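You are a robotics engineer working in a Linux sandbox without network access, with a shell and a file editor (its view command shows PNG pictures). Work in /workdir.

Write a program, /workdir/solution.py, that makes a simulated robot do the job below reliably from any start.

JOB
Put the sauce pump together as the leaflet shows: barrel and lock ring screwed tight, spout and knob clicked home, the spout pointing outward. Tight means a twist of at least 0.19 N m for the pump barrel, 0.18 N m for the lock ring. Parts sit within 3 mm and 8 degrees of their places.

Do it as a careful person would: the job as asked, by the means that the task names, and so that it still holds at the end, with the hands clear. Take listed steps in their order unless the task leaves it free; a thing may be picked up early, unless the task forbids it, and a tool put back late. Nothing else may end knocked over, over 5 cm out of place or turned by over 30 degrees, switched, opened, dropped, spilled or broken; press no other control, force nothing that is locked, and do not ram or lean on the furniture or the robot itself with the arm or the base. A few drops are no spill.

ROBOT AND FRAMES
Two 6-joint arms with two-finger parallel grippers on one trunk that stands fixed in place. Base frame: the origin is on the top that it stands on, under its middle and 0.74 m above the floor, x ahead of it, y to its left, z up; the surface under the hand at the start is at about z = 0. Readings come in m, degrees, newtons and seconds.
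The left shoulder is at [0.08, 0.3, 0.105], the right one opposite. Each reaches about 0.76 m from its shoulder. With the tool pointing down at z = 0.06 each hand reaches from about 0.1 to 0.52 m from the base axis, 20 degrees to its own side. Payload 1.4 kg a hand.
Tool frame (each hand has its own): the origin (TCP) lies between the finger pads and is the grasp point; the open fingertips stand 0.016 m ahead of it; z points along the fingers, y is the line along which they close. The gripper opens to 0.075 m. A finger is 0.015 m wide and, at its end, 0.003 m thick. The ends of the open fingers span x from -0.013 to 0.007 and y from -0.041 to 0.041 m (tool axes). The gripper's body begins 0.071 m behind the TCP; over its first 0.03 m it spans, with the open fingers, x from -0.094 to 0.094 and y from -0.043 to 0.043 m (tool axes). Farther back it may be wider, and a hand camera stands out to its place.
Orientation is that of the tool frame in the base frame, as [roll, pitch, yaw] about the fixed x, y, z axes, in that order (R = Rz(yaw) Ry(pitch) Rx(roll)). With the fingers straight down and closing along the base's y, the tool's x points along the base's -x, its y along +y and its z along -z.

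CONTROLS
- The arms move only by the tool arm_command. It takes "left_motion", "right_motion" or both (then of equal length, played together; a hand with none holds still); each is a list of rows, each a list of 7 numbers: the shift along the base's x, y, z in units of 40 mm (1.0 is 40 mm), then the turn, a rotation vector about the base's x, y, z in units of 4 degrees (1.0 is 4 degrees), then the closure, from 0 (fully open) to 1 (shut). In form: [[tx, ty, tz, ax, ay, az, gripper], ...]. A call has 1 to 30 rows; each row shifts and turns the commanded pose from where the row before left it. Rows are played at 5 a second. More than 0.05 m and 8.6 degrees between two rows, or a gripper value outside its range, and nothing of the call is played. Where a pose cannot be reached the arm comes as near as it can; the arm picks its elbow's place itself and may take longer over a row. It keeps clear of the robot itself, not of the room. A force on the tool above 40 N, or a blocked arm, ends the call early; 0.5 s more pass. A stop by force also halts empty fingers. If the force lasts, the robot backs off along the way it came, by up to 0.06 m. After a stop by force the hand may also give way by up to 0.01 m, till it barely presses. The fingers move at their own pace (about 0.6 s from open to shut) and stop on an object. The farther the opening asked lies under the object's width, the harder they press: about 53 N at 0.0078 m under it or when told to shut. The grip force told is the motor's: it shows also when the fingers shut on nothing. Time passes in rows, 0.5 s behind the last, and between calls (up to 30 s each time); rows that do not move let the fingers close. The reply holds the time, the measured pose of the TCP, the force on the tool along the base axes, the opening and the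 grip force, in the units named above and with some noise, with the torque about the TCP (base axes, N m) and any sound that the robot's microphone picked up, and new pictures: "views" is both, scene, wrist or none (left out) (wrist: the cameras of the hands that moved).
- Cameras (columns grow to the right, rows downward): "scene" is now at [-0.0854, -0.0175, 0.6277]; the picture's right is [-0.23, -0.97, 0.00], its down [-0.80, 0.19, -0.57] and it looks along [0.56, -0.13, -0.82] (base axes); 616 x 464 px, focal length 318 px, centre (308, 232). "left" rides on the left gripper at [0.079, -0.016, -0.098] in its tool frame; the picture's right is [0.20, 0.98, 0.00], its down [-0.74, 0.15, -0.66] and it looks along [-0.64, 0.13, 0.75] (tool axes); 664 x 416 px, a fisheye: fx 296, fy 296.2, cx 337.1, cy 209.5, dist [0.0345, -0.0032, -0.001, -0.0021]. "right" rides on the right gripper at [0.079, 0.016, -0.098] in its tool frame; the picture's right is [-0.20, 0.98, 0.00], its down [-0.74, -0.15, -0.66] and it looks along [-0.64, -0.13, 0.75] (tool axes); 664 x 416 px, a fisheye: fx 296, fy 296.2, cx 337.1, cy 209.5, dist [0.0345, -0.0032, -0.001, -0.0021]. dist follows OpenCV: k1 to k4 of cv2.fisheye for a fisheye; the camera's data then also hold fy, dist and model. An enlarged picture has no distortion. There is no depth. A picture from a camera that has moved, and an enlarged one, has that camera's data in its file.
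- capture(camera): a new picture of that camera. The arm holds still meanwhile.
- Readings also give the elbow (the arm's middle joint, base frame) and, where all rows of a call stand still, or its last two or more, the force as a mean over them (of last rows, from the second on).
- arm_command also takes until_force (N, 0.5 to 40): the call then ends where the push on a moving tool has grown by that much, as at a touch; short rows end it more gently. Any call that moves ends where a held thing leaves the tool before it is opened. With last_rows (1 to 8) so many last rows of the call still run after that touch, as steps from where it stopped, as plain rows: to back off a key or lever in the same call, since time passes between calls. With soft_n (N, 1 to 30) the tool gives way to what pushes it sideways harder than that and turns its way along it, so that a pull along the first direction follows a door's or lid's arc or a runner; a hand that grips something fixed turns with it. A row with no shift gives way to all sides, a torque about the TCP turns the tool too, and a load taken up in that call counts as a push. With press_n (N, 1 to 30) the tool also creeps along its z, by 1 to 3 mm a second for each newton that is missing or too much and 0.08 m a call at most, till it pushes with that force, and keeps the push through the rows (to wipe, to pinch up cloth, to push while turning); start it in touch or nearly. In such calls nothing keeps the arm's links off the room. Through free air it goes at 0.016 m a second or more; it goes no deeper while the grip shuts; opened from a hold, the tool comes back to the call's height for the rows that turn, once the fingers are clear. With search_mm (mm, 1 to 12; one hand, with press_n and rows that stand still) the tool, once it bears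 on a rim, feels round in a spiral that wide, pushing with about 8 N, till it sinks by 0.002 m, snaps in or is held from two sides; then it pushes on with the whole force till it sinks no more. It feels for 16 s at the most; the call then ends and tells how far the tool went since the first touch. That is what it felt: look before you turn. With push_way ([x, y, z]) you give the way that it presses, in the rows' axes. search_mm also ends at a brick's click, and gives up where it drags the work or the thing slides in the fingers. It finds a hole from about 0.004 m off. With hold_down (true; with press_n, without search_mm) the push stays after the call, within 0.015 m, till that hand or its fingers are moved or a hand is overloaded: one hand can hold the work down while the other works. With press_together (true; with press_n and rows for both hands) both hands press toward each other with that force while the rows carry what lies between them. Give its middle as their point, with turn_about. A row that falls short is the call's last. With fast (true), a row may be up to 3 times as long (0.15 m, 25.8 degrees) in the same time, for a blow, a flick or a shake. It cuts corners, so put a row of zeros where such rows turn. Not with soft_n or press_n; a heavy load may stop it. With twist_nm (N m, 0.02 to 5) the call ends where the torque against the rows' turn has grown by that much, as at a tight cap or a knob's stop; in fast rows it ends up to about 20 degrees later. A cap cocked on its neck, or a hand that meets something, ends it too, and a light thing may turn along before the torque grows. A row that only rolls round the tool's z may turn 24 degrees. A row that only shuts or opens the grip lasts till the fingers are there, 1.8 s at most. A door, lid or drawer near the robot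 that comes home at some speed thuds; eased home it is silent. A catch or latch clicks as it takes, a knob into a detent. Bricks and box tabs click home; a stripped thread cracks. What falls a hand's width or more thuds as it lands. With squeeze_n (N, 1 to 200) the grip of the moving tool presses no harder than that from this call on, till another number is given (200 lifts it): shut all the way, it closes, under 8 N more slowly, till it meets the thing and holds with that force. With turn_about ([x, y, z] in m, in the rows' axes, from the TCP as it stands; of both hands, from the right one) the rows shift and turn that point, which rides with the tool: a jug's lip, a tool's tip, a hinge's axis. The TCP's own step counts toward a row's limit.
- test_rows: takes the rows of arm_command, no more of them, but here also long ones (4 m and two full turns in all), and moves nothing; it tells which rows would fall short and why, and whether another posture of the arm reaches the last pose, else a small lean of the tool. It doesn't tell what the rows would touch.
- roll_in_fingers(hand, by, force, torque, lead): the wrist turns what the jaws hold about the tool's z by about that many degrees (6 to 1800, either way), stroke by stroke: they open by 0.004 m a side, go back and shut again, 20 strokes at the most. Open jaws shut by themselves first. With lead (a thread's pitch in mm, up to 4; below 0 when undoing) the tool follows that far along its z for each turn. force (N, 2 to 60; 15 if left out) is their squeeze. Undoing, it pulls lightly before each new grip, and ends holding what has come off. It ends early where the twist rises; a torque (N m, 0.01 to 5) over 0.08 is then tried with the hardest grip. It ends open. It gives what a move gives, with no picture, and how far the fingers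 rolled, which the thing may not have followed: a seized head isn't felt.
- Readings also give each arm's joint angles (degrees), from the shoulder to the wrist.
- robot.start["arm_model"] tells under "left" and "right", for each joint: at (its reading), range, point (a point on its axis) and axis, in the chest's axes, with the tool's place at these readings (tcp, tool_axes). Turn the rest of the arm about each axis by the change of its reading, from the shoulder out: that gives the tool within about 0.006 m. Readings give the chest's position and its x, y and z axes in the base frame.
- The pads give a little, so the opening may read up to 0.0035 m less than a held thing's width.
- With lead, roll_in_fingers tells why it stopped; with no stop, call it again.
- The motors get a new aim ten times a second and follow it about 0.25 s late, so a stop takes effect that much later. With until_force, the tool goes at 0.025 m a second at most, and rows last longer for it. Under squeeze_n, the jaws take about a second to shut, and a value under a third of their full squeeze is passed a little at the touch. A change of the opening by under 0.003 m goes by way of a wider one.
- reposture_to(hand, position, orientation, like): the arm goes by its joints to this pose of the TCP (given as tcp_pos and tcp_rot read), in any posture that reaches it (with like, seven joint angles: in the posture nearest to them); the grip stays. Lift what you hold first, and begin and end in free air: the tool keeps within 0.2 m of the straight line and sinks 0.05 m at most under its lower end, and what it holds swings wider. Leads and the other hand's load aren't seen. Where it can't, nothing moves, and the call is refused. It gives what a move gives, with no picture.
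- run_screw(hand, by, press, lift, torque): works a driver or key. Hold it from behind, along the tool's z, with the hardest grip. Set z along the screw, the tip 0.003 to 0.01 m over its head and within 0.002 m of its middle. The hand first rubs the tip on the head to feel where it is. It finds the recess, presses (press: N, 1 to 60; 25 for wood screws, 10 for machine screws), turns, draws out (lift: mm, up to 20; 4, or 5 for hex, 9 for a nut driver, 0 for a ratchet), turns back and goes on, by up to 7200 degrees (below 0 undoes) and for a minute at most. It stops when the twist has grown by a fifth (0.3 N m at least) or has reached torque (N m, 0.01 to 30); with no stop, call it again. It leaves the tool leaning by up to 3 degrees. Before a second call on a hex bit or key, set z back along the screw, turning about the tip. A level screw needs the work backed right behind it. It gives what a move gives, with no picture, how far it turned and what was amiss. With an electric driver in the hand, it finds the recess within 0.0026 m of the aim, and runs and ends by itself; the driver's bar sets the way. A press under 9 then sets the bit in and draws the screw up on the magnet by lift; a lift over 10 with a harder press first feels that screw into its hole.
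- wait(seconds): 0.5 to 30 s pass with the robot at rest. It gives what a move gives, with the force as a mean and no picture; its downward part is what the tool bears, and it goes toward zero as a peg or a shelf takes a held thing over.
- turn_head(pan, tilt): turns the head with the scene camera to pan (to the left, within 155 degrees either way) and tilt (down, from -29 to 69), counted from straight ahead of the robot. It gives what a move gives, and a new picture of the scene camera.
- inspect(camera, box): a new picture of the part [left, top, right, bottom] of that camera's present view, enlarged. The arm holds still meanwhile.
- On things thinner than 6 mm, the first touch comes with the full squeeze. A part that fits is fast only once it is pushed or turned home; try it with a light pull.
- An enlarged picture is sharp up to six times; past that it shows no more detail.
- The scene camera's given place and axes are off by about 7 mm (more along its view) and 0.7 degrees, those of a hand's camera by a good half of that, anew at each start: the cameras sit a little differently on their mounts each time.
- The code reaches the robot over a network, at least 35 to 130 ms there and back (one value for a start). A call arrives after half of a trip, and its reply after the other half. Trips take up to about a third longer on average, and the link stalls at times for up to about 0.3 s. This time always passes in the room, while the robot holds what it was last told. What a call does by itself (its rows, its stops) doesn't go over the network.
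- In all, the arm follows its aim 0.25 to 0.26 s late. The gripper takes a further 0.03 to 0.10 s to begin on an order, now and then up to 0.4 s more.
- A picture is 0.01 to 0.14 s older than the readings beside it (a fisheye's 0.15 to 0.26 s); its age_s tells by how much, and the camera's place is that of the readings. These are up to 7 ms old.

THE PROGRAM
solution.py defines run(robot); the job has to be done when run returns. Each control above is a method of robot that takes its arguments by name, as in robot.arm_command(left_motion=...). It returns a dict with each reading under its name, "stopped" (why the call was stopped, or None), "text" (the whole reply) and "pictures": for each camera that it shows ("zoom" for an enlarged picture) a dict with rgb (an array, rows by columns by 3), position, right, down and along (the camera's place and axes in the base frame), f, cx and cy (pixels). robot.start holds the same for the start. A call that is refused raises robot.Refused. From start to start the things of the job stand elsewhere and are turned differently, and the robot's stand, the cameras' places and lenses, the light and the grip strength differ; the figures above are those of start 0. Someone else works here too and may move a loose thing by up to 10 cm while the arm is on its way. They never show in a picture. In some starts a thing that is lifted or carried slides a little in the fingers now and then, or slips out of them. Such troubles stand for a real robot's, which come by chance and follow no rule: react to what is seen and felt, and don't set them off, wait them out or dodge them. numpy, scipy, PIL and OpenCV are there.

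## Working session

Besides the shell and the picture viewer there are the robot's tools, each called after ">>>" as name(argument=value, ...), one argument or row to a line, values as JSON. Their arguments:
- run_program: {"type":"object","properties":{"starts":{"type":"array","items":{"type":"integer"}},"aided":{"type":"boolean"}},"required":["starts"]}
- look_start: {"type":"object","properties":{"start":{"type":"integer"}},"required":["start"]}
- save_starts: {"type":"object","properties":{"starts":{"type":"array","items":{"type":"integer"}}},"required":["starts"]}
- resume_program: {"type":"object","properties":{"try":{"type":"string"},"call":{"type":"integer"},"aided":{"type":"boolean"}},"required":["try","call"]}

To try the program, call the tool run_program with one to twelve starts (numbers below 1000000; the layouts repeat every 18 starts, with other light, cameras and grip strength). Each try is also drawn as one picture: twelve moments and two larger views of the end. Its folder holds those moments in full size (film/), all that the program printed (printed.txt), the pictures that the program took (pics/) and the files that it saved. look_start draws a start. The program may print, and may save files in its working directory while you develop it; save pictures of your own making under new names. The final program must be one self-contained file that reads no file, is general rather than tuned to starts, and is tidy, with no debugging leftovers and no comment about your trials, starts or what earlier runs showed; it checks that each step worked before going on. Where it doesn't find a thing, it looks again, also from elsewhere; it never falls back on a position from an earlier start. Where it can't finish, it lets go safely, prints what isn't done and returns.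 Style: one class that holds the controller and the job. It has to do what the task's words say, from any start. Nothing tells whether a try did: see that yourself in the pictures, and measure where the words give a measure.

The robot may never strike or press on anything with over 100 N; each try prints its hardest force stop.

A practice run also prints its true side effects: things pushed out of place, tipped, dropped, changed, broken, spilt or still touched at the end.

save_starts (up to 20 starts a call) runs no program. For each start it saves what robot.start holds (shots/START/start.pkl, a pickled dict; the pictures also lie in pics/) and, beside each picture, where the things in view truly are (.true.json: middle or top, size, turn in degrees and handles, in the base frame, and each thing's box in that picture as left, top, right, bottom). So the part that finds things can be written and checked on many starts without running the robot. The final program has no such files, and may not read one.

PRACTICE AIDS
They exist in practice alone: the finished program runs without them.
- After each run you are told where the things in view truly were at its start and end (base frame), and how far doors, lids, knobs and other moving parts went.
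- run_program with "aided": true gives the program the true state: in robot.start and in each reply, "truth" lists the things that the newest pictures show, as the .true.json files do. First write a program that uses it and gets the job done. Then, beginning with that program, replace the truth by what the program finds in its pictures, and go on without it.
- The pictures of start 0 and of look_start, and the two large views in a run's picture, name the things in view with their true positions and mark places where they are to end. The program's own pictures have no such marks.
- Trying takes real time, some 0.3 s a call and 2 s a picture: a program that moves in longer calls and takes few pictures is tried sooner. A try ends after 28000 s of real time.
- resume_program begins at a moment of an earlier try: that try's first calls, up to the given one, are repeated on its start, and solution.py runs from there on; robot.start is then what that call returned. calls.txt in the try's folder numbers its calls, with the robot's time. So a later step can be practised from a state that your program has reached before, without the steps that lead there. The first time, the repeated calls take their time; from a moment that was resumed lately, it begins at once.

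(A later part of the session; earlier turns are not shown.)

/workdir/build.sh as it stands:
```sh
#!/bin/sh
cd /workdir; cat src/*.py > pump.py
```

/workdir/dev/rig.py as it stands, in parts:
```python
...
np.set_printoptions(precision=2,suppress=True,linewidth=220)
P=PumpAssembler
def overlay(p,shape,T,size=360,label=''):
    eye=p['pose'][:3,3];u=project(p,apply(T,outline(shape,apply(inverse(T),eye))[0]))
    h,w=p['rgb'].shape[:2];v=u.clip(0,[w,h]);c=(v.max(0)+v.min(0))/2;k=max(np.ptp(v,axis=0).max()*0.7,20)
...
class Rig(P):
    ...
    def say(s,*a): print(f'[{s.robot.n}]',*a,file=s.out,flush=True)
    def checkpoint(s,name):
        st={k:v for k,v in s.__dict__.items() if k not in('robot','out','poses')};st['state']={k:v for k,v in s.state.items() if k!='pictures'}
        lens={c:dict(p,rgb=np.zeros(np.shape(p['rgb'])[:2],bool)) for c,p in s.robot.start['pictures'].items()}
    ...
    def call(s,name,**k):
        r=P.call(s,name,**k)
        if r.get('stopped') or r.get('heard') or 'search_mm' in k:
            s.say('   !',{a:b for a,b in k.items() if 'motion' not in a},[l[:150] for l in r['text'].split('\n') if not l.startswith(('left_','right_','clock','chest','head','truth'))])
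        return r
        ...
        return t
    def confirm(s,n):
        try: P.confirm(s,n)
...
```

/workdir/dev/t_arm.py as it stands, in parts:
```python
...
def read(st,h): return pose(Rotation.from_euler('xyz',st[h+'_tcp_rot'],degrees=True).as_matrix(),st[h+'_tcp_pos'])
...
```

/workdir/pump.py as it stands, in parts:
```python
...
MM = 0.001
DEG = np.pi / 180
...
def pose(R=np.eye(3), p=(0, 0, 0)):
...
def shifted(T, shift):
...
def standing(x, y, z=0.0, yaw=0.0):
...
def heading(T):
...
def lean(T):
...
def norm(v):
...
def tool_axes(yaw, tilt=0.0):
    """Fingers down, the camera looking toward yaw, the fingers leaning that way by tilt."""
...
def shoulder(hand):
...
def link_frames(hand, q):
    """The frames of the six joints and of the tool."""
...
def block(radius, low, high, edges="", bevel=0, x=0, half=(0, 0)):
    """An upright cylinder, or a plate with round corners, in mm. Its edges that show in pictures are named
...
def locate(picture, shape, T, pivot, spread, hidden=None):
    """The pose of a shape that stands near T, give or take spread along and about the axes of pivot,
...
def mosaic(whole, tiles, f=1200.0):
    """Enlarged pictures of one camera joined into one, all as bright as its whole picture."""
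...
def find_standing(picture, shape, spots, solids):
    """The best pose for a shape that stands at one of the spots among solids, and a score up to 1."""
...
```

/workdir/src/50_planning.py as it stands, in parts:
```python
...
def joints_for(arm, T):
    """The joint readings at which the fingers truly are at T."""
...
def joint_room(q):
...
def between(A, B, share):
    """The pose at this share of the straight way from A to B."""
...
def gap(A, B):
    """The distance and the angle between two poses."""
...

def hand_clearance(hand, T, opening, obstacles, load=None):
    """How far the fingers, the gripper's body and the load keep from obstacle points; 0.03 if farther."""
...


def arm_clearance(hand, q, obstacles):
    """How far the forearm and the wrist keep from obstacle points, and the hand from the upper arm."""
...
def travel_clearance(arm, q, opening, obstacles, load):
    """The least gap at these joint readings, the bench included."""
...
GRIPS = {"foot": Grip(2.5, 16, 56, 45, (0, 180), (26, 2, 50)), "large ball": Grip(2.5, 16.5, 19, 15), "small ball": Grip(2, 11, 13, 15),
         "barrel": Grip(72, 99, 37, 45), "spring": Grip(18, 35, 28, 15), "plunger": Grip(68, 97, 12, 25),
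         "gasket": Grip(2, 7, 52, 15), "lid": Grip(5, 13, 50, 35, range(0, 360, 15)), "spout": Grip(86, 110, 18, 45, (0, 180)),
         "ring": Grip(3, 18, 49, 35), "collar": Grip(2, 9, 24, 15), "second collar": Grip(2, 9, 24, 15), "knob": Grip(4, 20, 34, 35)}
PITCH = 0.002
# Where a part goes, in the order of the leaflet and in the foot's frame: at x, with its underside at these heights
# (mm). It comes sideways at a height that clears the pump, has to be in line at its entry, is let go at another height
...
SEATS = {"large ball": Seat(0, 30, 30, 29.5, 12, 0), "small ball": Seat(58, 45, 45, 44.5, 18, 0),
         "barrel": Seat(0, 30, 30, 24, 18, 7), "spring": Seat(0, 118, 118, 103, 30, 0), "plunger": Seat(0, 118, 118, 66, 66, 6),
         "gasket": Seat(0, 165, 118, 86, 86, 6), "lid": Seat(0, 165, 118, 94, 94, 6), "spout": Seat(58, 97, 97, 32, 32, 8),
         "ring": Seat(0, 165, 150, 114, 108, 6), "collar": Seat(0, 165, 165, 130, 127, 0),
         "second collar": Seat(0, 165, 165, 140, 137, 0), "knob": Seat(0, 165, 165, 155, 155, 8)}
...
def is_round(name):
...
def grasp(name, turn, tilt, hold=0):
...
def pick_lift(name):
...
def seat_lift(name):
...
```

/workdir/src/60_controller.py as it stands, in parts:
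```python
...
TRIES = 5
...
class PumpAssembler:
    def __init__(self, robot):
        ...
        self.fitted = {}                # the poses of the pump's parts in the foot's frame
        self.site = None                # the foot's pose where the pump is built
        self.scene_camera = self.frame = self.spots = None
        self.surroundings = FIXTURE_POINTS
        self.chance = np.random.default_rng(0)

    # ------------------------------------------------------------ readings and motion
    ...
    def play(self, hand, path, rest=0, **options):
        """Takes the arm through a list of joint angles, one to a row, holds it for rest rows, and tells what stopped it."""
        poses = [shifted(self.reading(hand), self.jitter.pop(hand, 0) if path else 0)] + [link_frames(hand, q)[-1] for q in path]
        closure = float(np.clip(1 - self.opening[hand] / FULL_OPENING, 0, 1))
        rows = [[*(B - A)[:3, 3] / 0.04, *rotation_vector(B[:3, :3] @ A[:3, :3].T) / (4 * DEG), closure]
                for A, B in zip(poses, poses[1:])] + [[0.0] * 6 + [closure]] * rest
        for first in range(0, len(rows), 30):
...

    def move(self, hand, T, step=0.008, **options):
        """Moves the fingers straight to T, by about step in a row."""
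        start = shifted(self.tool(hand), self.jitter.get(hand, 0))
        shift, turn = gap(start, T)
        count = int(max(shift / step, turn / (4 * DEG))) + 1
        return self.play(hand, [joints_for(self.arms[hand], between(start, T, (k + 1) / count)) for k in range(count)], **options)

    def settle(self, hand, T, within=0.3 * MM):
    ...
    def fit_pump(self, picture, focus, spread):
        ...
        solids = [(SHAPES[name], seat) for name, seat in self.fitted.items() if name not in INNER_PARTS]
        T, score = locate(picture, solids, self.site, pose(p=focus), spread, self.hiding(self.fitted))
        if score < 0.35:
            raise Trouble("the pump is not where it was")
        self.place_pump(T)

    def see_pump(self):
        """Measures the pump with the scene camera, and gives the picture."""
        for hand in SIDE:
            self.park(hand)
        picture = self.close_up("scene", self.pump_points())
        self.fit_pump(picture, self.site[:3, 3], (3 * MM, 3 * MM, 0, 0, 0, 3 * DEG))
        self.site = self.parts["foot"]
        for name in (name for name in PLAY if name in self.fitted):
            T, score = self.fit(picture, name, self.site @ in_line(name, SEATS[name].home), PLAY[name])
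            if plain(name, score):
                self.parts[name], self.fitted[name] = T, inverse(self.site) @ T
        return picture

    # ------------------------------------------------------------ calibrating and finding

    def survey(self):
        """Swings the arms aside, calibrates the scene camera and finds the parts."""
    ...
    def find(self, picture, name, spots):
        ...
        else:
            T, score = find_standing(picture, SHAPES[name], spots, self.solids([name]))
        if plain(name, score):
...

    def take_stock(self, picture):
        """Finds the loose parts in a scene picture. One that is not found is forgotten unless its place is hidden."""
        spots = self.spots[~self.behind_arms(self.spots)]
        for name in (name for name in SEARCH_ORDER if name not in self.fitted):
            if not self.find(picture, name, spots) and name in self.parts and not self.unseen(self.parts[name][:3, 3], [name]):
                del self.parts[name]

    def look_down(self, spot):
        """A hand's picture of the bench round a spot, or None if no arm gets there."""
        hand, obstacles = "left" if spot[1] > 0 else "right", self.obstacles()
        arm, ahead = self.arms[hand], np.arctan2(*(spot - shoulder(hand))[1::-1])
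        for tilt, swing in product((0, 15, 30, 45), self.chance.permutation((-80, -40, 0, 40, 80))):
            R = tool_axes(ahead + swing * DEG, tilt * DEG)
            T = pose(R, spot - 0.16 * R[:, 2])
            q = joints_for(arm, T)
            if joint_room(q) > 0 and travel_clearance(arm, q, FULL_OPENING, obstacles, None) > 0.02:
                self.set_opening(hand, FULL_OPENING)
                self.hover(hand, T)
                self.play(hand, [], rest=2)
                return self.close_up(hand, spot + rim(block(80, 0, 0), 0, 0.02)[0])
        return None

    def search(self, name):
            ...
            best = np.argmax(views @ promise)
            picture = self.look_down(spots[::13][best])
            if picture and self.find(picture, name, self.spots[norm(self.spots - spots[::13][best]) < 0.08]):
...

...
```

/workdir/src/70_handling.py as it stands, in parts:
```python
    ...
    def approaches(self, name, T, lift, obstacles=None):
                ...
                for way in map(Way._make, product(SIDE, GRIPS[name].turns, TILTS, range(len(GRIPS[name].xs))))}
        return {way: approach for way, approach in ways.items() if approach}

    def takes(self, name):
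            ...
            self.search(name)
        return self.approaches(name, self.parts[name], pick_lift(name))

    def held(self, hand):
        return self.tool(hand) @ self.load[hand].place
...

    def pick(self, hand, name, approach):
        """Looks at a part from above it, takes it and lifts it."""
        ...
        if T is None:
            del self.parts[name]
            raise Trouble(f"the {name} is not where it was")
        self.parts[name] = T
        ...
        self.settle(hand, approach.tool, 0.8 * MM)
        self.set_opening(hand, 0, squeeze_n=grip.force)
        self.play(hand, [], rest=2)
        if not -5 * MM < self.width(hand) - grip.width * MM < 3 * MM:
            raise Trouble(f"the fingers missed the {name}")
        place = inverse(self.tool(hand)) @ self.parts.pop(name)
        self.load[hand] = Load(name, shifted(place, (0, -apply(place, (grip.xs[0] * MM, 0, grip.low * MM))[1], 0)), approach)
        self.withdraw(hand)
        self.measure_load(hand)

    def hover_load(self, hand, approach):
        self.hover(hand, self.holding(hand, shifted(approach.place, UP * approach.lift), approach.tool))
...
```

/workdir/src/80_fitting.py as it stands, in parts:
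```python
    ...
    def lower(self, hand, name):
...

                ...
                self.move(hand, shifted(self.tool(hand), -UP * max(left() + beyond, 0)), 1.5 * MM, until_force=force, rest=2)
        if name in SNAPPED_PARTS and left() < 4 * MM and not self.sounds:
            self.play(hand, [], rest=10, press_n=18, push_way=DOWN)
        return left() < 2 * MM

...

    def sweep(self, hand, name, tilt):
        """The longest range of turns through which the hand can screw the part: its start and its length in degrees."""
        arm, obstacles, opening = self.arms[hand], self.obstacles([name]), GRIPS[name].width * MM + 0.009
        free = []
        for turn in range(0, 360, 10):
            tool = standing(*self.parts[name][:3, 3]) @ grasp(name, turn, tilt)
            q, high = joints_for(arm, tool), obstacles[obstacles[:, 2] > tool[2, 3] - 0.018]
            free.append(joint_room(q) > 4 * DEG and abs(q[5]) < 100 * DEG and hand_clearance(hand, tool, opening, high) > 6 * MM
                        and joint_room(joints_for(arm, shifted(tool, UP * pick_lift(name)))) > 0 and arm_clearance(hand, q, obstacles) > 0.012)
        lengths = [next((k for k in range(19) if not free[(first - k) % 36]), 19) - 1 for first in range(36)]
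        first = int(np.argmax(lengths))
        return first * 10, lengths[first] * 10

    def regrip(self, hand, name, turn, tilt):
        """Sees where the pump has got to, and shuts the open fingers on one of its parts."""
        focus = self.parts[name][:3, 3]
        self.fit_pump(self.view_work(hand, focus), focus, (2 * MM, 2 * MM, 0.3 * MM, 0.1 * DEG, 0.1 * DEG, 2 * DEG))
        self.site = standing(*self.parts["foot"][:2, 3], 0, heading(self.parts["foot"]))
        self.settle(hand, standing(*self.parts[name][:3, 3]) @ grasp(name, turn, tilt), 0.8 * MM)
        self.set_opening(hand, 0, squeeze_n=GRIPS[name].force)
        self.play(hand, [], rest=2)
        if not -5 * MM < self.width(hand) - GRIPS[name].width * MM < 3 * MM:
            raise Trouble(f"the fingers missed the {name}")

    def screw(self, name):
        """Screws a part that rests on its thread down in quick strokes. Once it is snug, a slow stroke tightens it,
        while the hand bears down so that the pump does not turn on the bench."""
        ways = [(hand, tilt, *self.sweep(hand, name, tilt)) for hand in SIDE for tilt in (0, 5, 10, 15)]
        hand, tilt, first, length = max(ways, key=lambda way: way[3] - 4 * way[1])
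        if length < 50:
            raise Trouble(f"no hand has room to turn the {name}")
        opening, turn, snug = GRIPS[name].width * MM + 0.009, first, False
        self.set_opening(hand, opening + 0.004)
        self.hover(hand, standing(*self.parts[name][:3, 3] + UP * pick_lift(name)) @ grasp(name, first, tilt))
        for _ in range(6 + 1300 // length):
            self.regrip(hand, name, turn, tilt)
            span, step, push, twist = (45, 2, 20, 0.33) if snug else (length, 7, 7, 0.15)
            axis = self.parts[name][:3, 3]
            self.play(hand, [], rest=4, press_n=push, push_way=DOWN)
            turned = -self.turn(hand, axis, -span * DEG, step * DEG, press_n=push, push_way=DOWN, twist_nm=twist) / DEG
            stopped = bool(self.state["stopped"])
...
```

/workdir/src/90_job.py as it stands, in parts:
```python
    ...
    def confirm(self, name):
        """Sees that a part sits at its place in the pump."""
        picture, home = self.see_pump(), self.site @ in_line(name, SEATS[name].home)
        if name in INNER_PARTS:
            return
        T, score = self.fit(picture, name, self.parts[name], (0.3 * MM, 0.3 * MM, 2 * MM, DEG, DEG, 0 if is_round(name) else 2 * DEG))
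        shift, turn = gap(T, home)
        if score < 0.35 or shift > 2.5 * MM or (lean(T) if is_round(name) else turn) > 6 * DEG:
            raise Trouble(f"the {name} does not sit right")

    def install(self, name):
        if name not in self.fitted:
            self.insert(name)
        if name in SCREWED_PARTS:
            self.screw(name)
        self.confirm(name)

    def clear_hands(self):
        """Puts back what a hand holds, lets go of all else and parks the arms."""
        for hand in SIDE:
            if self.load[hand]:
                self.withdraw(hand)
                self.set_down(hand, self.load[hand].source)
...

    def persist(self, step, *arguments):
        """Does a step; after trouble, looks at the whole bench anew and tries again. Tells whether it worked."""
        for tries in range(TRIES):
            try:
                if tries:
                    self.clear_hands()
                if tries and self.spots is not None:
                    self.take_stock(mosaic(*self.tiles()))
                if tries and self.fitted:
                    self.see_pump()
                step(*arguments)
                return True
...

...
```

View /workdir/tmp/a.png

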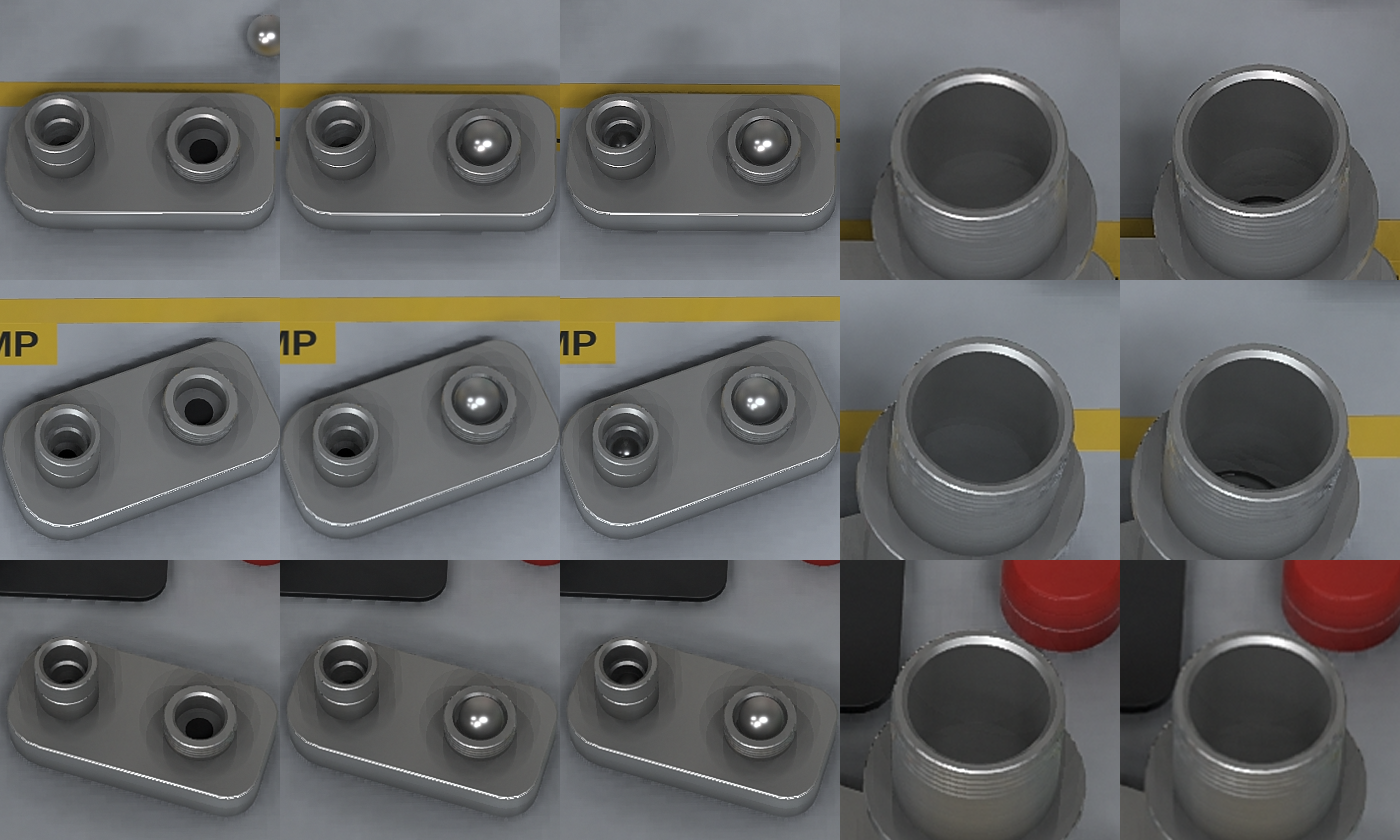

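```bash
cd /workdir && cp -r src old/src_036 && python3 - <<'E'
import re
def sub(f,a,b,n=1):
    s=open(f).read();assert s.count(a)>=1,(f,a);open(f,'w').write(s.replace(a,b) if n==0 else s.replace(a,b,n))
C='src/60_controller.py';H='src/70_handling.py';F='src/80_fitting.py';J='src/90_job.py';P='src/50_planning.py'
# rows within limits
sub(P,'''def hand_clearance(''','''def straight(A, B, step, turn_step):
    """Poses on the straight way from A to B, no farther apart than these steps; B is the last."""
    count = int(max(np.array(gap(A, B)) / (step, turn_step))) + 1
    return [between(A, B, (k + 1) / count) for k in range(count)]


def hand_clearance(''')
sub(C,'''        poses = [shifted(self.reading(hand), self.jitter.pop(hand, 0) if path else 0)] + [link_frames(hand, q)[-1] for q in path]
''','''        poses = [shifted(self.reading(hand), self.jitter.pop(hand, 0) if path else 0)]
        for q in path:
            poses += straight(poses[-1], link_frames(hand, q)[-1], 0.04, 8.4 * DEG)
''')
sub(C,'''        start = shifted(self.tool(hand), self.jitter.get(hand, 0))
        shift, turn = gap(start, T)
        count = int(max(shift / step, turn / (4 * DEG))) + 1
        return self.play(hand, [joints_for(self.arms[hand], between(start, T, (k + 1) / count)) for k in range(count)], **options)
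''','''        poses = straight(shifted(self.tool(hand), self.jitter.get(hand, 0)), T, step, 4 * DEG)
        return self.play(hand, [joints_for(self.arms[hand], goal) for goal in poses], **options)
''')
# pump fits
sub(C,'''        T, score = locate(picture, solids, self.site, pose(p=focus), spread, self.hiding(self.fitted))
        if score < 0.35:
            raise Trouble("the pump is not where it was")
        self.place_pump(T)
''','''        T, score = locate(picture, solids, self.site, pose(p=focus), spread, self.hiding(self.fitted))
        for turn in (0, -15, 15) if score < 0.55 else ():
            wide = locate(picture, solids, self.site @ standing(0, 0, 0, turn * DEG), pose(p=focus), (5 * MM, 5 * MM, 0, 0, 0, 6 * DEG),
                          self.hiding(self.fitted))
            T, score = wide if wide[1] > score + 0.05 else (T, score)
        if score < 0.42:
            raise Trouble("the pump is not where it was")
        self.place_pump(T)
        self.site = self.site if gap(self.site, T)[0] < 2 * MM and gap(self.site, T)[1] < DEG else standing(*T[:2, 3], 0, heading(T))

    def find_pump(self, picture):
        """Looks all over a scene picture for the pump."""
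        marker = next(name for name in ("ring", "lid", "barrel", "foot") if name in self.fitted)
        spots = self.spots[~self.behind_arms(self.spots)] + UP * self.fitted[marker][2, 3]
        T = find_standing(picture, SHAPES[marker], spots, self.solids(self.fitted))[0]
        solids = [(SHAPES[name], seat) for name, seat in self.fitted.items() if name not in INNER_PARTS]
        sites = [self.site] + [standing(*T[:2, 3], 0, yaw * DEG) for yaw in range(0, 360, 20) if T is not None]
        fits = [locate(picture, solids, site, site, (2 * MM, 2 * MM, 0, 0, 0, 6 * DEG), self.hiding(self.fitted)) for site in sites]
        self.site = max(fits, key=lambda fit: fit[1])[0]
        self.place_pump(self.site)
''')
# the stand, refuted spots, parts on the pump
sub(C,'''            T, score = find_standing(picture, SHAPES[name], spots, self.solids([name]))''','''            T, score = find_standing(picture, SHAPES[name], spots, self.solids([name, "spout"] if name == "stand" else [name]))''')
sub(C,'''        spots = self.spots[~self.behind_arms(self.spots)]
        for name in (name for name in SEARCH_ORDER if name not in self.fitted):
            if not self.find(picture, name, spots) and name in self.parts and not self.unseen(self.parts[name][:3, 3], [name]):
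                del self.parts[name]

    def look_down(self, spot):
        """A hand's picture of the bench round a spot, or None if no arm gets there."""
        hand, obstacles = "left" if spot[1] > 0 else "right", self.obstacles()
        arm, ahead = self.arms[hand], np.arctan2(*(spot - shoulder(hand))[1::-1])
        for tilt, swing in product((0, 15, 30, 45), self.chance.permutation((-80, -40, 0, 40, 80))):
            R = tool_axes(ahead + swing * DEG, tilt * DEG)
            T = pose(R, spot - 0.16 * R[:, 2])
            q = joints_for(arm, T)
            if joint_room(q) > 0 and travel_clearance(arm, q, FULL_OPENING, obstacles, None) > 0.02:
                self.set_opening(hand, FULL_OPENING)
                self.hover(hand, T)
                self.play(hand, [], rest=2)
                return self.close_up(hand, spot + rim(block(80, 0, 0), 0, 0.02)[0])
        return None
''','''        seen = self.spots[~self.behind_arms(self.spots)]
        for name in (name for name in SEARCH_ORDER if name not in self.fitted and name != self.misfit):
            spots = seen[norm(seen - self.refuted.get(name, UP)) > 0.01]
            if not self.find(picture, name, spots) and name in self.parts and not self.unseen(self.parts[name][:3, 3], [name]):
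                del self.parts[name]

    def look_at(self, spot, radius, aim):
        """A hand's picture of all within a radius of a spot, taken with the spot at aim in the tool frame;
        None if no arm gets there."""
        obstacles, hands = self.obstacles(), sorted(SIDE, key=lambda hand: norm(spot - self.tool(hand)[:3, 3]))
        for tilt, hand, swing in product((0, 10, 20, 30, 45), hands, self.chance.permutation((-80, -40, 0, 40, 80))):
            R = tool_axes(np.arctan2(*(spot - shoulder(hand))[1::-1]) + swing * DEG, tilt * DEG)
            T = pose(R, spot - R @ (aim * np.array([1, SIDE[hand], 1])))
            q = joints_for(self.arms[hand], T)
            if joint_room(q) > 0 and travel_clearance(self.arms[hand], q, FULL_OPENING, obstacles, None) > 0.02:
                self.set_opening(hand, FULL_OPENING)
                self.hover(hand, T)
                self.play(hand, [], rest=2)
                return self.close_up(hand, spot + rim(block(radius / MM, 0, 0), 0, 0.02)[0])
        return None
''')
sub(C,'self.look_down(spots[::13][best])','self.look_at(spots[::13][best], 0.08, (0, 0, 0.16))')
sub(C,'''        self.site = None                # the foot's pose where the pump is built
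''','''        self.site = None                # the foot's pose where the pump is built
        self.misfit = None              # a part that is stuck on the pump short of its seat
        self.refuted = {}               # for a part, the spot at which a hand last looked for it in vain
        self.setbacks = 0               # how often the present step has failed
''')
sub(H,'''        return {way: approach for way, approach in ways.items() if approach}''','''        return {way: approach._replace(merit=approach.merit - self.setbacks * self.chance.uniform())
                for way, approach in ways.items() if approach}''')
sub(H,'''self.parts[name], pick_lift(name))

    def held''','''self.parts[name], seat_lift(name) if name == self.misfit else pick_lift(name))

    def held''')
sub(H,'''            del self.parts[name]
            raise Trouble(f"the {name} is not where it was")''','''            self.refuted[name], self.misfit = self.parts.pop(name)[:3, 3], None
            raise Trouble(f"the {name} is not where it was")''')
sub(H,'''        self.withdraw(hand)
        self.measure_load(hand)

''','''        self.misfit = None
        self.withdraw(hand)
        self.measure_load(hand)

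''')
sub(F,'''        if name in SNAPPED_PARTS and left() < 4 * MM and not self.sounds:
            self.play(hand, [], rest=10, press_n=18, push_way=DOWN)
''','''        for push in (18, 28):
            if name in SNAPPED_PARTS and left() < 4 * MM and not self.sounds:
                self.play(hand, [], rest=10, press_n=push, push_way=DOWN)
''')
s=open(F).read();s=s[:s.index('    def sweep(')]+'''    def sweep(self, hand, name, tilt):
        """The longest range of turns through which the hand can screw the part: its start and its length in degrees."""
        arm, obstacles, opening = self.arms[hand], self.obstacles([name]), GRIPS[name].width * MM + SCREW_SPARE
        free = []
        for turn in range(0, 360, 10):
            tool = standing(*self.parts[name][:3, 3]) @ grasp(name, turn, tilt)
            q, high = joints_for(arm, tool), obstacles[obstacles[:, 2] > tool[2, 3] - 0.018]
            free.append(joint_room(q) > 4 * DEG and abs(q[5]) < 100 * DEG and hand_clearance(hand, tool, opening, high) > 6 * MM
                        and joint_room(joints_for(arm, shifted(tool, UP * pick_lift(name)))) > 0 and arm_clearance(hand, q, obstacles) > 0.012)
        lengths = [next((k for k in range(19) if not free[(first - k) % 36]), 19) - 1 for first in range(36)]
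        first = int(np.argmax(lengths))
        return first * 10, lengths[first] * 10

    def regrip(self, hand, name, turn, tilt):
        """Sees from above where the pump stands and how far a part is screwed down, and shuts the fingers on it."""
        def grip():
            return standing(*self.parts[name][:3, 3]) @ grasp(name, turn, tilt)

        focus = self.parts[name][:3, 3]
        self.set_opening(hand, GRIPS[name].width * MM + SCREW_SPARE)
        self.hover(hand, shifted(grip(), UP * pick_lift(name)))
        picture = self.view_work(hand, focus)
        self.fit_pump(picture, focus, (2 * MM, 2 * MM, 0.3 * MM, 0.1 * DEG, 0.1 * DEG, 2 * DEG))
        self.parts[name] = self.fit(picture, name, self.parts[name], (0.3 * MM, 0.3 * MM, 1.5 * MM, 0, 0, 0))[0]
        self.fitted[name] = in_line(name, (self.parts[name] - self.parts["foot"])[2, 3] / MM)
        self.move(hand, shifted(grip(), UP * pick_lift(name)))
        self.settle(hand, grip(), 0.8 * MM)
        self.shut(hand, name)

    def stroke(self, name, snug):
        """Turns a part clockwise, bearing down so that the pump does not turn on the bench: far and quickly, or, once it
        is snug, slowly and harder. Tells whether the twist stopped it."""
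        ways = [(hand, tilt, *self.sweep(hand, name, tilt)) for hand in SIDE for tilt in (0, 5, 10, 15)]
        hand, tilt, first, length = max(ways, key=lambda way: way[3] - 4 * way[1] + 30 * (way[0] in self.free_level))
        if length < 50:
            raise Trouble(f"no hand has room to turn the {name}")
        span, step, push, twist = (45, 2, 22, 0.35) if snug else (length, 7, 12, 0.15)
        self.regrip(hand, name, first - (length - span) / 2, tilt)
        axis = self.parts[name][:3, 3]
        self.play(hand, [], rest=4, press_n=push, push_way=DOWN)
        turned = self.turn(hand, axis, -span * DEG, step * DEG, press_n=push, push_way=DOWN, twist_nm=twist)
        stuck = bool(self.state["stopped"])
        self.fitted[name] = shifted(self.fitted[name], UP * PITCH * turned / (2 * np.pi))
        self.place_pump(self.parts["foot"])
        self.set_opening(hand, GRIPS[name].width * MM + SCREW_SPARE)
        self.withdraw(hand)
        self.turn(hand, axis, -turned, 8 * DEG)
        return stuck

    def screw(self, name):
        """Screws a part that rests on its thread down tight."""
        snug = False
        for _ in range(30):
            snug, was_snug = self.stroke(name, snug), snug
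            if snug and was_snug and self.fitted[name][2, 3] < (SEATS[name].home + 2) * MM:
                self.fitted[name] = in_line(name, SEATS[name].home)
                return
        raise Trouble(f"the {name} does not come tight")
''';open(F,'w').write(s)
sub(P,'PITCH = 0.002\n','PITCH, SCREW_SPARE = 0.002, 0.014\n')
sub(H,'''        self.set_opening(hand, 0, squeeze_n=grip.force)
        self.play(hand, [], rest=2)
        if not -5 * MM < self.width(hand) - grip.width * MM < 3 * MM:
            raise Trouble(f"the fingers missed the {name}")
''','''        self.shut(hand, name)
''')
sub(H,'''    def pick(self''','''    def shut(self, hand, name):
        self.set_opening(hand, 0, squeeze_n=GRIPS[name].force)
        self.play(hand, [], rest=2)
        if not -5 * MM < self.width(hand) - GRIPS[name].width * MM < 3 * MM:
            raise Trouble(f"the fingers missed the {name}")

    def pick(self''')
sub(J,'''        picture, home = self.see_pump(), self.site @ in_line(name, SEATS[name].home)
        if name in INNER_PARTS:
            return
        T, score = self.fit(picture, name, self.parts[name], (0.3 * MM, 0.3 * MM, 2 * MM, DEG, DEG, 0 if is_round(name) else 2 * DEG))
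        shift, turn = gap(T, home)
        if score < 0.35 or shift > 2.5 * MM or (lean(T) if is_round(name) else turn) > 6 * DEG:
            raise Trouble(f"the {name} does not sit right")
''','''        if name in INNER_PARTS:
            self.look_at(self.at_seat(name, SEATS[name].entry)[:3, 3], 0.03, (0.06, -0.016, 0.04))
            self.see_pump()
            return
        spread = np.array([0.3 * MM, 0.3 * MM, 2 * MM, DEG, DEG, 0 if is_round(name) else 2 * DEG])
        picture = self.see_pump()
        for look in range(3):
            if look:
                picture = self.look_at(self.parts[name][:3, 3], 0.05, (0, 0, 0.09)) or picture
                self.fit_pump(picture, self.parts[name][:3, 3], (MM, MM, 0.3 * MM, 0.1 * DEG, 0.1 * DEG, 0.3 * DEG))
            T, score = self.fit_widely(picture, name, self.parts[name], spread)
            shift, turn = gap(T, self.at_seat(name, SEATS[name].home))
            if score > 0.35 and shift < 2.5 * MM and (lean(T) if is_round(name) else turn) < 6 * DEG:
                return
        if name not in SCREWED_PARTS or score < 0.35:
            del self.fitted[name]
            self.parts[name], self.misfit = T, name if score > 0.35 else None
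        raise Trouble(f"the {name} does not sit right")
''')
sub(J,'''        for tries in range(TRIES):
            try:
                if tries:
                    self.clear_hands()
                if tries and self.spots is not None:
                    self.take_stock(mosaic(*self.tiles()))
                if tries and self.fitted:
                    self.see_pump()
''','''        for self.setbacks in range(TRIES):
            try:
                if self.setbacks:
                    self.start_over()
''')
sub(J,'''    def persist(''','''    def start_over(self):
        """Clears the hands and looks at the whole bench anew."""
        self.clear_hands()
        if self.spots is not None:
            picture = mosaic(*self.tiles())
            if self.fitted:
                self.find_pump(picture)
            self.take_stock(picture)
        if self.fitted:
            self.see_pump()

    def persist(''')
sub(J,'''"""Does a step; after trouble, looks at the whole bench anew and tries again. Tells whether it worked."""''','''"""Does a step, starting over after trouble; tells whether it worked."""''')
E
grep -h -B1 "  T:" runs/036_start[02345]/log.txt | grep " fit " | awk '{print $3,$4,$5}' | sort | awk '{k=$1; if($2=="collar"||$2=="ball"){k=$1$2;v=$3}else v=$2; a[k]=a[k]" "v} END{for(k in a)print k,a[k]}'; grep -h "  pump " runs/036_start*/log.txt | awk '{print $3}' | sort | uniq -c | head -20
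```

```text
barrel  0.63 0.64 0.67 0.70 0.71
lid  0.80 0.81 0.84 0.85 0.87
gasket  0.79 0.81 0.83 0.83 0.84
ring  0.51 0.53 0.53 0.54 0.55
spout  0.71 0.74 0.76 0.78 0.79
plunger  0.69 0.71 0.75 0.76 0.78
secondcollar  0.71 0.72 0.75 0.77 0.78
knob  0.74 0.75 0.78 0.78 0.80
collar  0.83 0.87 0.87 0.88 0.89
      1 0.34
      1 0.36
      1 0.48
      1 0.49
      2 0.56
      3 0.57
      5 0.58
      4 0.59
      3 0.60
      9 0.61
     13 0.62
     10 0.63
     22 0.64
     27 0.65
     21 0.66
     31 0.67
     21 0.68
     18 0.69
     30 0.70
     15 0.71
```

```bash
cd /workdir && python3 - <<'E'
def sub(f,a,b,n=1):
    s=open(f).read();assert s.count(a)>=1,(f,a);open(f,'w').write(s.replace(a,b) if n==0 else s.replace(a,b,n))
J='src/90_job.py';R='dev/rig.py'
sub(J,'''        if name not in SCREWED_PARTS or score < 0.35:
            del self.fitted[name]
            self.parts[name], self.misfit = T, name if score > 0.35 else None
''','''        if score < 0.35:
            del self.fitted[name], self.parts[name]
        elif name not in SCREWED_PARTS:
            del self.fitted[name]
            self.parts[name], self.misfit = T, name
''')
sub(R,'''        r=P.call(s,name,**k)
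''','''        r=P.call(s,name,**k)
        if r.get('pictures') and 'truth' in r: s.seen=r['truth']
''')
sub(R,'''    def confirm(s,n):''','''    def rel(s,n):
        t={x['name']:x for x in getattr(s,'seen',[])};k={'ring':'lock ring','barrel':'pump barrel'}[n]
        return f"rel {(t[k]['yaw']-t['valve foot']['yaw'])%360} foot {t['valve foot']['yaw']}" if k in t and 'valve foot' in t else '?'
    def regrip(s,h,n,turn,tilt):
        P.regrip(s,h,n,turn,tilt);s.say(f'  REGRIP height {s.fitted[n][2,3]*1e3:.1f} {s.rel(n)}');s.last=(h,turn,tilt)
    def screw(s,n):
        P.screw(s,n)
        if not TEST_TIGHT: return
        h,turn,tilt=s.last;s.regrip(h,n,turn,tilt);axis=s.parts[n][:3,3]
        s.play(h,[],rest=4,press_n=30,push_way=DOWN);s.turn(h,axis,-45*DEG,2*DEG,press_n=30,push_way=DOWN,twist_nm=0.52)
        s.set_opening(h,GRIPS[n].width*MM+SCREW_SPARE);s.withdraw(h);s.view_work(h,axis);s.say('  AFTER',s.rel(n));s.fitted[n]=in_line(n,SEATS[n].home)
    def insert(s,n):
        if n in INNER_PARTS and TEST_TIGHT: s.look_at(s.at_seat(n,SEATS[n].entry)[:3,3],0.03,(0.06,-0.016,0.04))
        P.insert(s,n)
    def look_at(s,spot,radius,aim):
        p=P.look_at(s,spot,radius,aim);s.say(f'  LOOK {spot*1e3} {radius}',None if p is None else f'from {(p["pose"][:3,3]-spot)*1e3}');return p
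    def confirm(s,n):''')
sub(R,'P=PumpAssembler\n','P=PumpAssembler\nTEST_TIGHT=True\n')
sub(R,"if k not in('robot','out','poses')}","if k not in('robot','out','poses','seen')}")
E
./build.sh; cat dev/fake.py | head -70
```

```text
"""offline planning test: kinematic stand-in for the robot"""
import sys,time,pickle;sys.path[:0]=['/workdir','/workdir/dev']
from pump import *
np.set_printoptions(precision=2,suppress=True,linewidth=220)
class R: start={'stopped':None};Refused=KeyError
class Fake(PumpAssembler):
    def __init__(s,W,walls,fr):
        PumpAssembler.__init__(s,R);s.q={h:PARKED[h].copy() for h in SIDE};s.parts=dict(W);s.frame=fr;s.log=[];s.rows=0
        s.surroundings=np.vstack([FIXTURE_POINTS,walls,next_kit(fr)]);s.name=None
    def reading(s,h): return link_frames(h,s.q[h])[-1]
    def width(s,h): return s.opening[h] or GRIPS[s.name].width*MM
    def play(s,h,path,rest=0,**o):
        s.rows+=len(path)
        for q in path:
            if joint_room(q)<-.3*DEG: s.log.append(f'!limit {s.name} {q/DEG}');break
        if path: s.q[h]=path[-1]
        s.state={'stopped':'twist' if 'twist_nm' in o else None}
    def measure(s,h,n,T): return T
    def measure_load(s,*a): pass
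    def view_work(s,*a): pass
    def fit_pump(s,*a): s.place_pump(s.site)
    def see_pump(s):
        for h in SIDE: s.park(h)
        s.place_pump(s.site)
    def confirm(s,n): s.see_pump()
    def search(s,n):
        s.parts[n]=standing(.45,.25);s.log.append('search '+n)
    def pick(s,h,n,a):
        s.name=n;s.log.append(f'{n[:8]}:{h[0]}{180-lean(a.tool)/DEG:.0f}/{a.merit:.1f}');PumpAssembler.pick(s,h,n,a)
    def hover_load(s,h,a):
        s.log[-1]+=f'>{a.merit:.1f}';PumpAssembler.hover_load(s,h,a)
    def set_down(s,h,a):
        PumpAssembler.set_down(s,h,a);s.log[-1]+=f' ASIDE{a.place[:2,3]}'
    def sweep(s,h,n,t):
        r=PumpAssembler.sweep(s,h,n,t);s.best=max(s.best,r[1]);return r
    def screw(s,n):
        s.name=n;s.best=0;PumpAssembler.screw(s,n);s.log.append(f'screw{s.best}')
def test(k,W,walls,fr):
    j=Fake(W,walls,fr);t=time.process_time()
    try:
        j.lay_foot();j.log.append(f'SITE{j.site[:2,3]}{heading(j.site)/DEG:.0f}')
        for n in SEATS: j.install(n)
    except Trouble as e: j.log.append(f'TROUBLE {e}')
    print(k,f'cpu{time.process_time()-t:.0f} rows{j.rows}',' | '.join(j.log),flush=True)
if __name__=='__main__':
    for k in sys.argv[1:]: test(k,*pickle.load(open(f'/workdir/tmp/world{k}.pkl','rb')))
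```

```bash
cd /workdir && python3 - <<'E'
s=open('dev/fake.py').read()
s=s.replace("    def view_work(s,*a): pass\n","    def view_work(s,*a): pass\n    def fit(s,p,n,T,*a): return T,1\n")
s=s.replace("s.state={'stopped':'twist' if 'twist_nm' in o else None}","s.state={'stopped':'twist' if 'twist_nm' in o and s.fitted[s.name][2,3]<SEATS[s.name].home*MM+.3*MM else None}")
s=s.replace("def confirm(s,n): s.see_pump()","""def close_up(s,h,*a): return h
    def confirm(s,n):
        if n in INNER_PARTS: s.log[-1]+=' look:'+str(s.look_at(s.at_seat(n,SEATS[n].entry)[:3,3],0.03,(0.06,-0.016,0.04)))[0]
        s.see_pump()""")
open('dev/fake.py','w').write(s)
E
(python3 dev/fake.py 1 2 3 4 5 6 > tmp/f1.txt 2>&1 &  python3 dev/fake.py 7 8 9 10 11 12 > tmp/f2.txt 2>&1; wait); cat tmp/f1.txt tmp/f2.txt | sed 's/ | /|/g' | cut -c1-520
```

```text
1 cpu28 rows3305 foot:r0/1.9>2.7 ASIDE[0.21 0.03]|foot:l0/2.7>2.9 ASIDE[ 0.16 -0.06]|SITE[ 0.16 -0.06]70|large ba:r0/2.7>1.8 look:r|small ba:r0/3.0>1.9 look:r|barrel:l10/3.0>2.9|screw180|spring:l15/3.0>2.5 look:r|plunger:l20/3.0>2.7|gasket:l20/2.8>1.8|lid:l20/2.4>1.7|spout:r18/2.6>3.0|ring:r15/2.7>2.3|screw180|collar:r15/2.9>2.0|second c:r15/3.0>2.0|knob:r20/2.9>2.9
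2 cpu29 rows3145 foot:l0/2.9>2.6 ASIDE[0.3  0.12]|foot:l0/2.7>2.9 ASIDE[0.18 0.02]|SITE[0.18 0.02]90|large ba:r0/3.0>1.7 look:r|small ba:l0/3.0>1.9 look:l|barrel:l10/2.9>3.0|screw180|spring:l10/2.9>2.4 look:l|plunger:l20/3.0>2.9|gasket:l15/3.0>1.7|lid:r15/2.8>1.9|spout:r18/2.9>2.4|ring:r15/3.0>2.2|screw180|collar:l10/2.7>1.5|second c:r15/2.7>1.9|knob:r20/3.0>2.9
3 cpu26 rows3243 gasket:r0/3.0>3.0 ASIDE[ 0.24 -0.21]|foot:l0/2.4>3.0 ASIDE[ 0.16 -0.06]|SITE[ 0.16 -0.06]110|large ba:r0/3.0>1.8 look:r|small ba:l0/3.0>1.9 look:l|barrel:l10/2.9>2.9|screw180|spring:r10/3.0>2.5 look:r|plunger:l20/3.0>2.7|gasket:r15/2.9>1.7|lid:l20/2.4>2.1|spout:r18/2.8>2.5|ring:l20/2.9>2.4|screw180|collar:l20/2.9>2.0|second c:l20/3.0>2.1|knob:r20/3.0>2.9
4 cpu37 rows3333 collar:r0/3.0>3.0 ASIDE[ 0.27 -0.27]|second c:l0/3.0>3.0 ASIDE[0.18 0.12]|SITE[ 0.25 -0.01]73|large ba:r0/2.8>1.8 look:r|small ba:r0/2.7>1.5 look:r|barrel:l10/3.0>3.0|screw180|spring:l15/3.0>2.5 look:r|plunger:l20/3.0>2.8|gasket:r20/3.0>1.9|lid:l0/2.9>2.8 ASIDE[0.3  0.15]|lid:r20/2.6>2.1|spout:r18/2.8>2.4|ring:r15/2.8>2.2|screw180|collar:r15/3.0>1.9|second c:r15/2.8>1.9|knob:r20/2.8>2.9
5 cpu25 rows3150 collar:r0/3.0>3.0 ASIDE[ 0.24 -0.12]|foot:l0/2.6>2.9 ASIDE[0.22 0.  ]|SITE[0.22 0.  ]90|large ba:l0/2.9>1.8 look:l|spring:l10/2.9>3.0 ASIDE[0.33 0.06]|small ba:l0/3.0>1.9 look:l|barrel:l10/3.0>3.0|screw180|spring:l10/3.0>2.3 look:l|plunger:l20/3.0>2.9|gasket:r15/2.7>1.7|lid:l20/2.4>1.6|spout:r18/2.8>2.3|ring:l15/3.0>2.3|screw180|collar:r15/2.8>1.9|second c:l20/3.0>2.1|knob:r20/2.8>2.9
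6 cpu23 rows2964 foot:r0/2.7>2.9 ASIDE[0.24 0.  ]|SITE[0.24 0.  ]90|large ba:r0/2.9>1.8 look:r|small ba:r0/3.0>1.5 look:r|barrel:l10/3.0>3.0|screw180|spring:r15/3.0>2.5 look:r|plunger:l20/3.0>2.9|gasket:l20/2.7>1.9|lid:r20/2.6>2.1|spout:r28/2.8>2.8|ring:l20/3.0>2.5|screw180|collar:r15/2.7>1.8|second c:r15/3.0>1.9|knob:l20/3.0>2.9
7 cpu33 rows3121 foot:r0/2.8>2.9 ASIDE[0.22 0.  ]|SITE[0.22 0.  ]90|large ba:r0/3.0>1.8 look:r|small ba:r0/3.0>1.6 look:r|barrel:l10/3.0>3.0|screw180|spring:l10/3.0>2.3 look:l|plunger:r20/3.0>2.9|gasket:r15/3.0>1.7|lid:r0/2.5>2.8 ASIDE[ 0.33 -0.09]|lid:r20/2.9>2.2|spout:r18/2.8>2.3|ring:r15/3.0>2.3|screw180|collar:r15/3.0>1.9|second c:r15/2.9>1.9|knob:l20/2.9>2.9
8 cpu31 rows3330 collar:r0/3.0>3.0 ASIDE[ 0.36 -0.06]|foot:l0/2.9>2.9 ASIDE[0.3  0.15]|foot:r30/1.6>2.8 ASIDE[ 0.2  -0.04]|SITE[ 0.2  -0.04]90|ring:r0/3.0>2.9 ASIDE[ 0.21 -0.21]|large ba:r0/2.9>1.8 look:r|small ba:r0/2.7>1.8 look:r|barrel:l10/3.0>2.9|screw180|spring:r10/2.9>2.5 look:r|plunger:r20/3.0>3.0|gasket:r15/3.0>1.8|lid:l15/2.2>1.2|spout:r18/3.0>2.6|ring:r15/2.8>2.4|screw180|collar:r15/3.0>2.0|second c:r15/3.0>2.0|knob:r20/1.9>2.9
9 cpu27 rows2978 foot:r0/2.9>2.9 ASIDE[0.22 0.  ]|SITE[0.22 0.  ]90|large ba:r0/2.9>1.8 look:r|small ba:l0/2.9>1.9 look:l|barrel:l10/3.0>3.0|screw180|spring:r10/2.0>1.7 look:r|plunger:l20/3.0>2.9|gasket:l15/3.0>1.7|lid:l20/2.4>1.1|spout:r18/3.0>2.3|ring:l15/2.8>2.3|screw180|collar:r15/3.0>1.9|second c:r15/2.9>1.9|knob:r20/3.0>2.9
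10 cpu29 rows3394 barrel:l0/3.0>3.0 ASIDE[0.3  0.18]|foot:r10/2.7>2.6 ASIDE[ 0.15 -0.09]|foot:l0/2.7>2.8 ASIDE[0.16 0.06]|SITE[0.16 0.06]70|large ba:l10/2.8>1.8 look:l|small ba:r15/3.0>1.9 look:r|barrel:l0/3.0>2.5|screw180|spring:l10/2.9>2.5 look:l|plunger:l20/2.8>2.9|gasket:l15/2.8>1.7|lid:r20/2.4>1.5|spout:r28/2.8>3.0|ring:r15/2.1>2.0|screw180|collar:r20/2.6>2.0|second c:l20/3.0>2.1|knob:r20/2.8>2.7
11 cpu24 rows3094 foot:l0/2.8>3.0 ASIDE[ 0.16 -0.04]|SITE[ 0.16 -0.04]110|large ba:r0/2.6>1.8 look:r|small ba:l0/3.0>1.9 look:l|barrel:l15/3.0>3.0|screw180|spring:l15/3.0>2.6 look:l|plunger:r20/3.0>3.0|gasket:l20/3.0>1.9|lid:l20/2.4>1.6|spout:r18/2.8>2.5|ring:r15/2.5>2.4|screw180|collar:r10/2.8>1.6|second c:r15/3.0>2.0|knob:r20/3.0>2.9
12 cpu26 rows3125 second c:l0/3.0>2.9 ASIDE[0.27 0.21]|foot:l0/2.7>2.8 ASIDE[0.26 0.02]|SITE[0.26 0.02]70|large ba:r0/2.7>1.8 look:r|small ba:l0/3.0>1.9 look:l|barrel:l10/3.0>3.0|screw180|spring:r15/3.0>2.5 look:l|plunger:l20/2.8>2.9|gasket:l15/3.0>1.6|lid:l15/2.6>1.9|spout:r28/2.7>2.9|ring:r30/2.9>2.4|screw180|collar:r20/2.8>2.1|second c:l15/2.9>1.9|knob:l20/3.0>2.9
```

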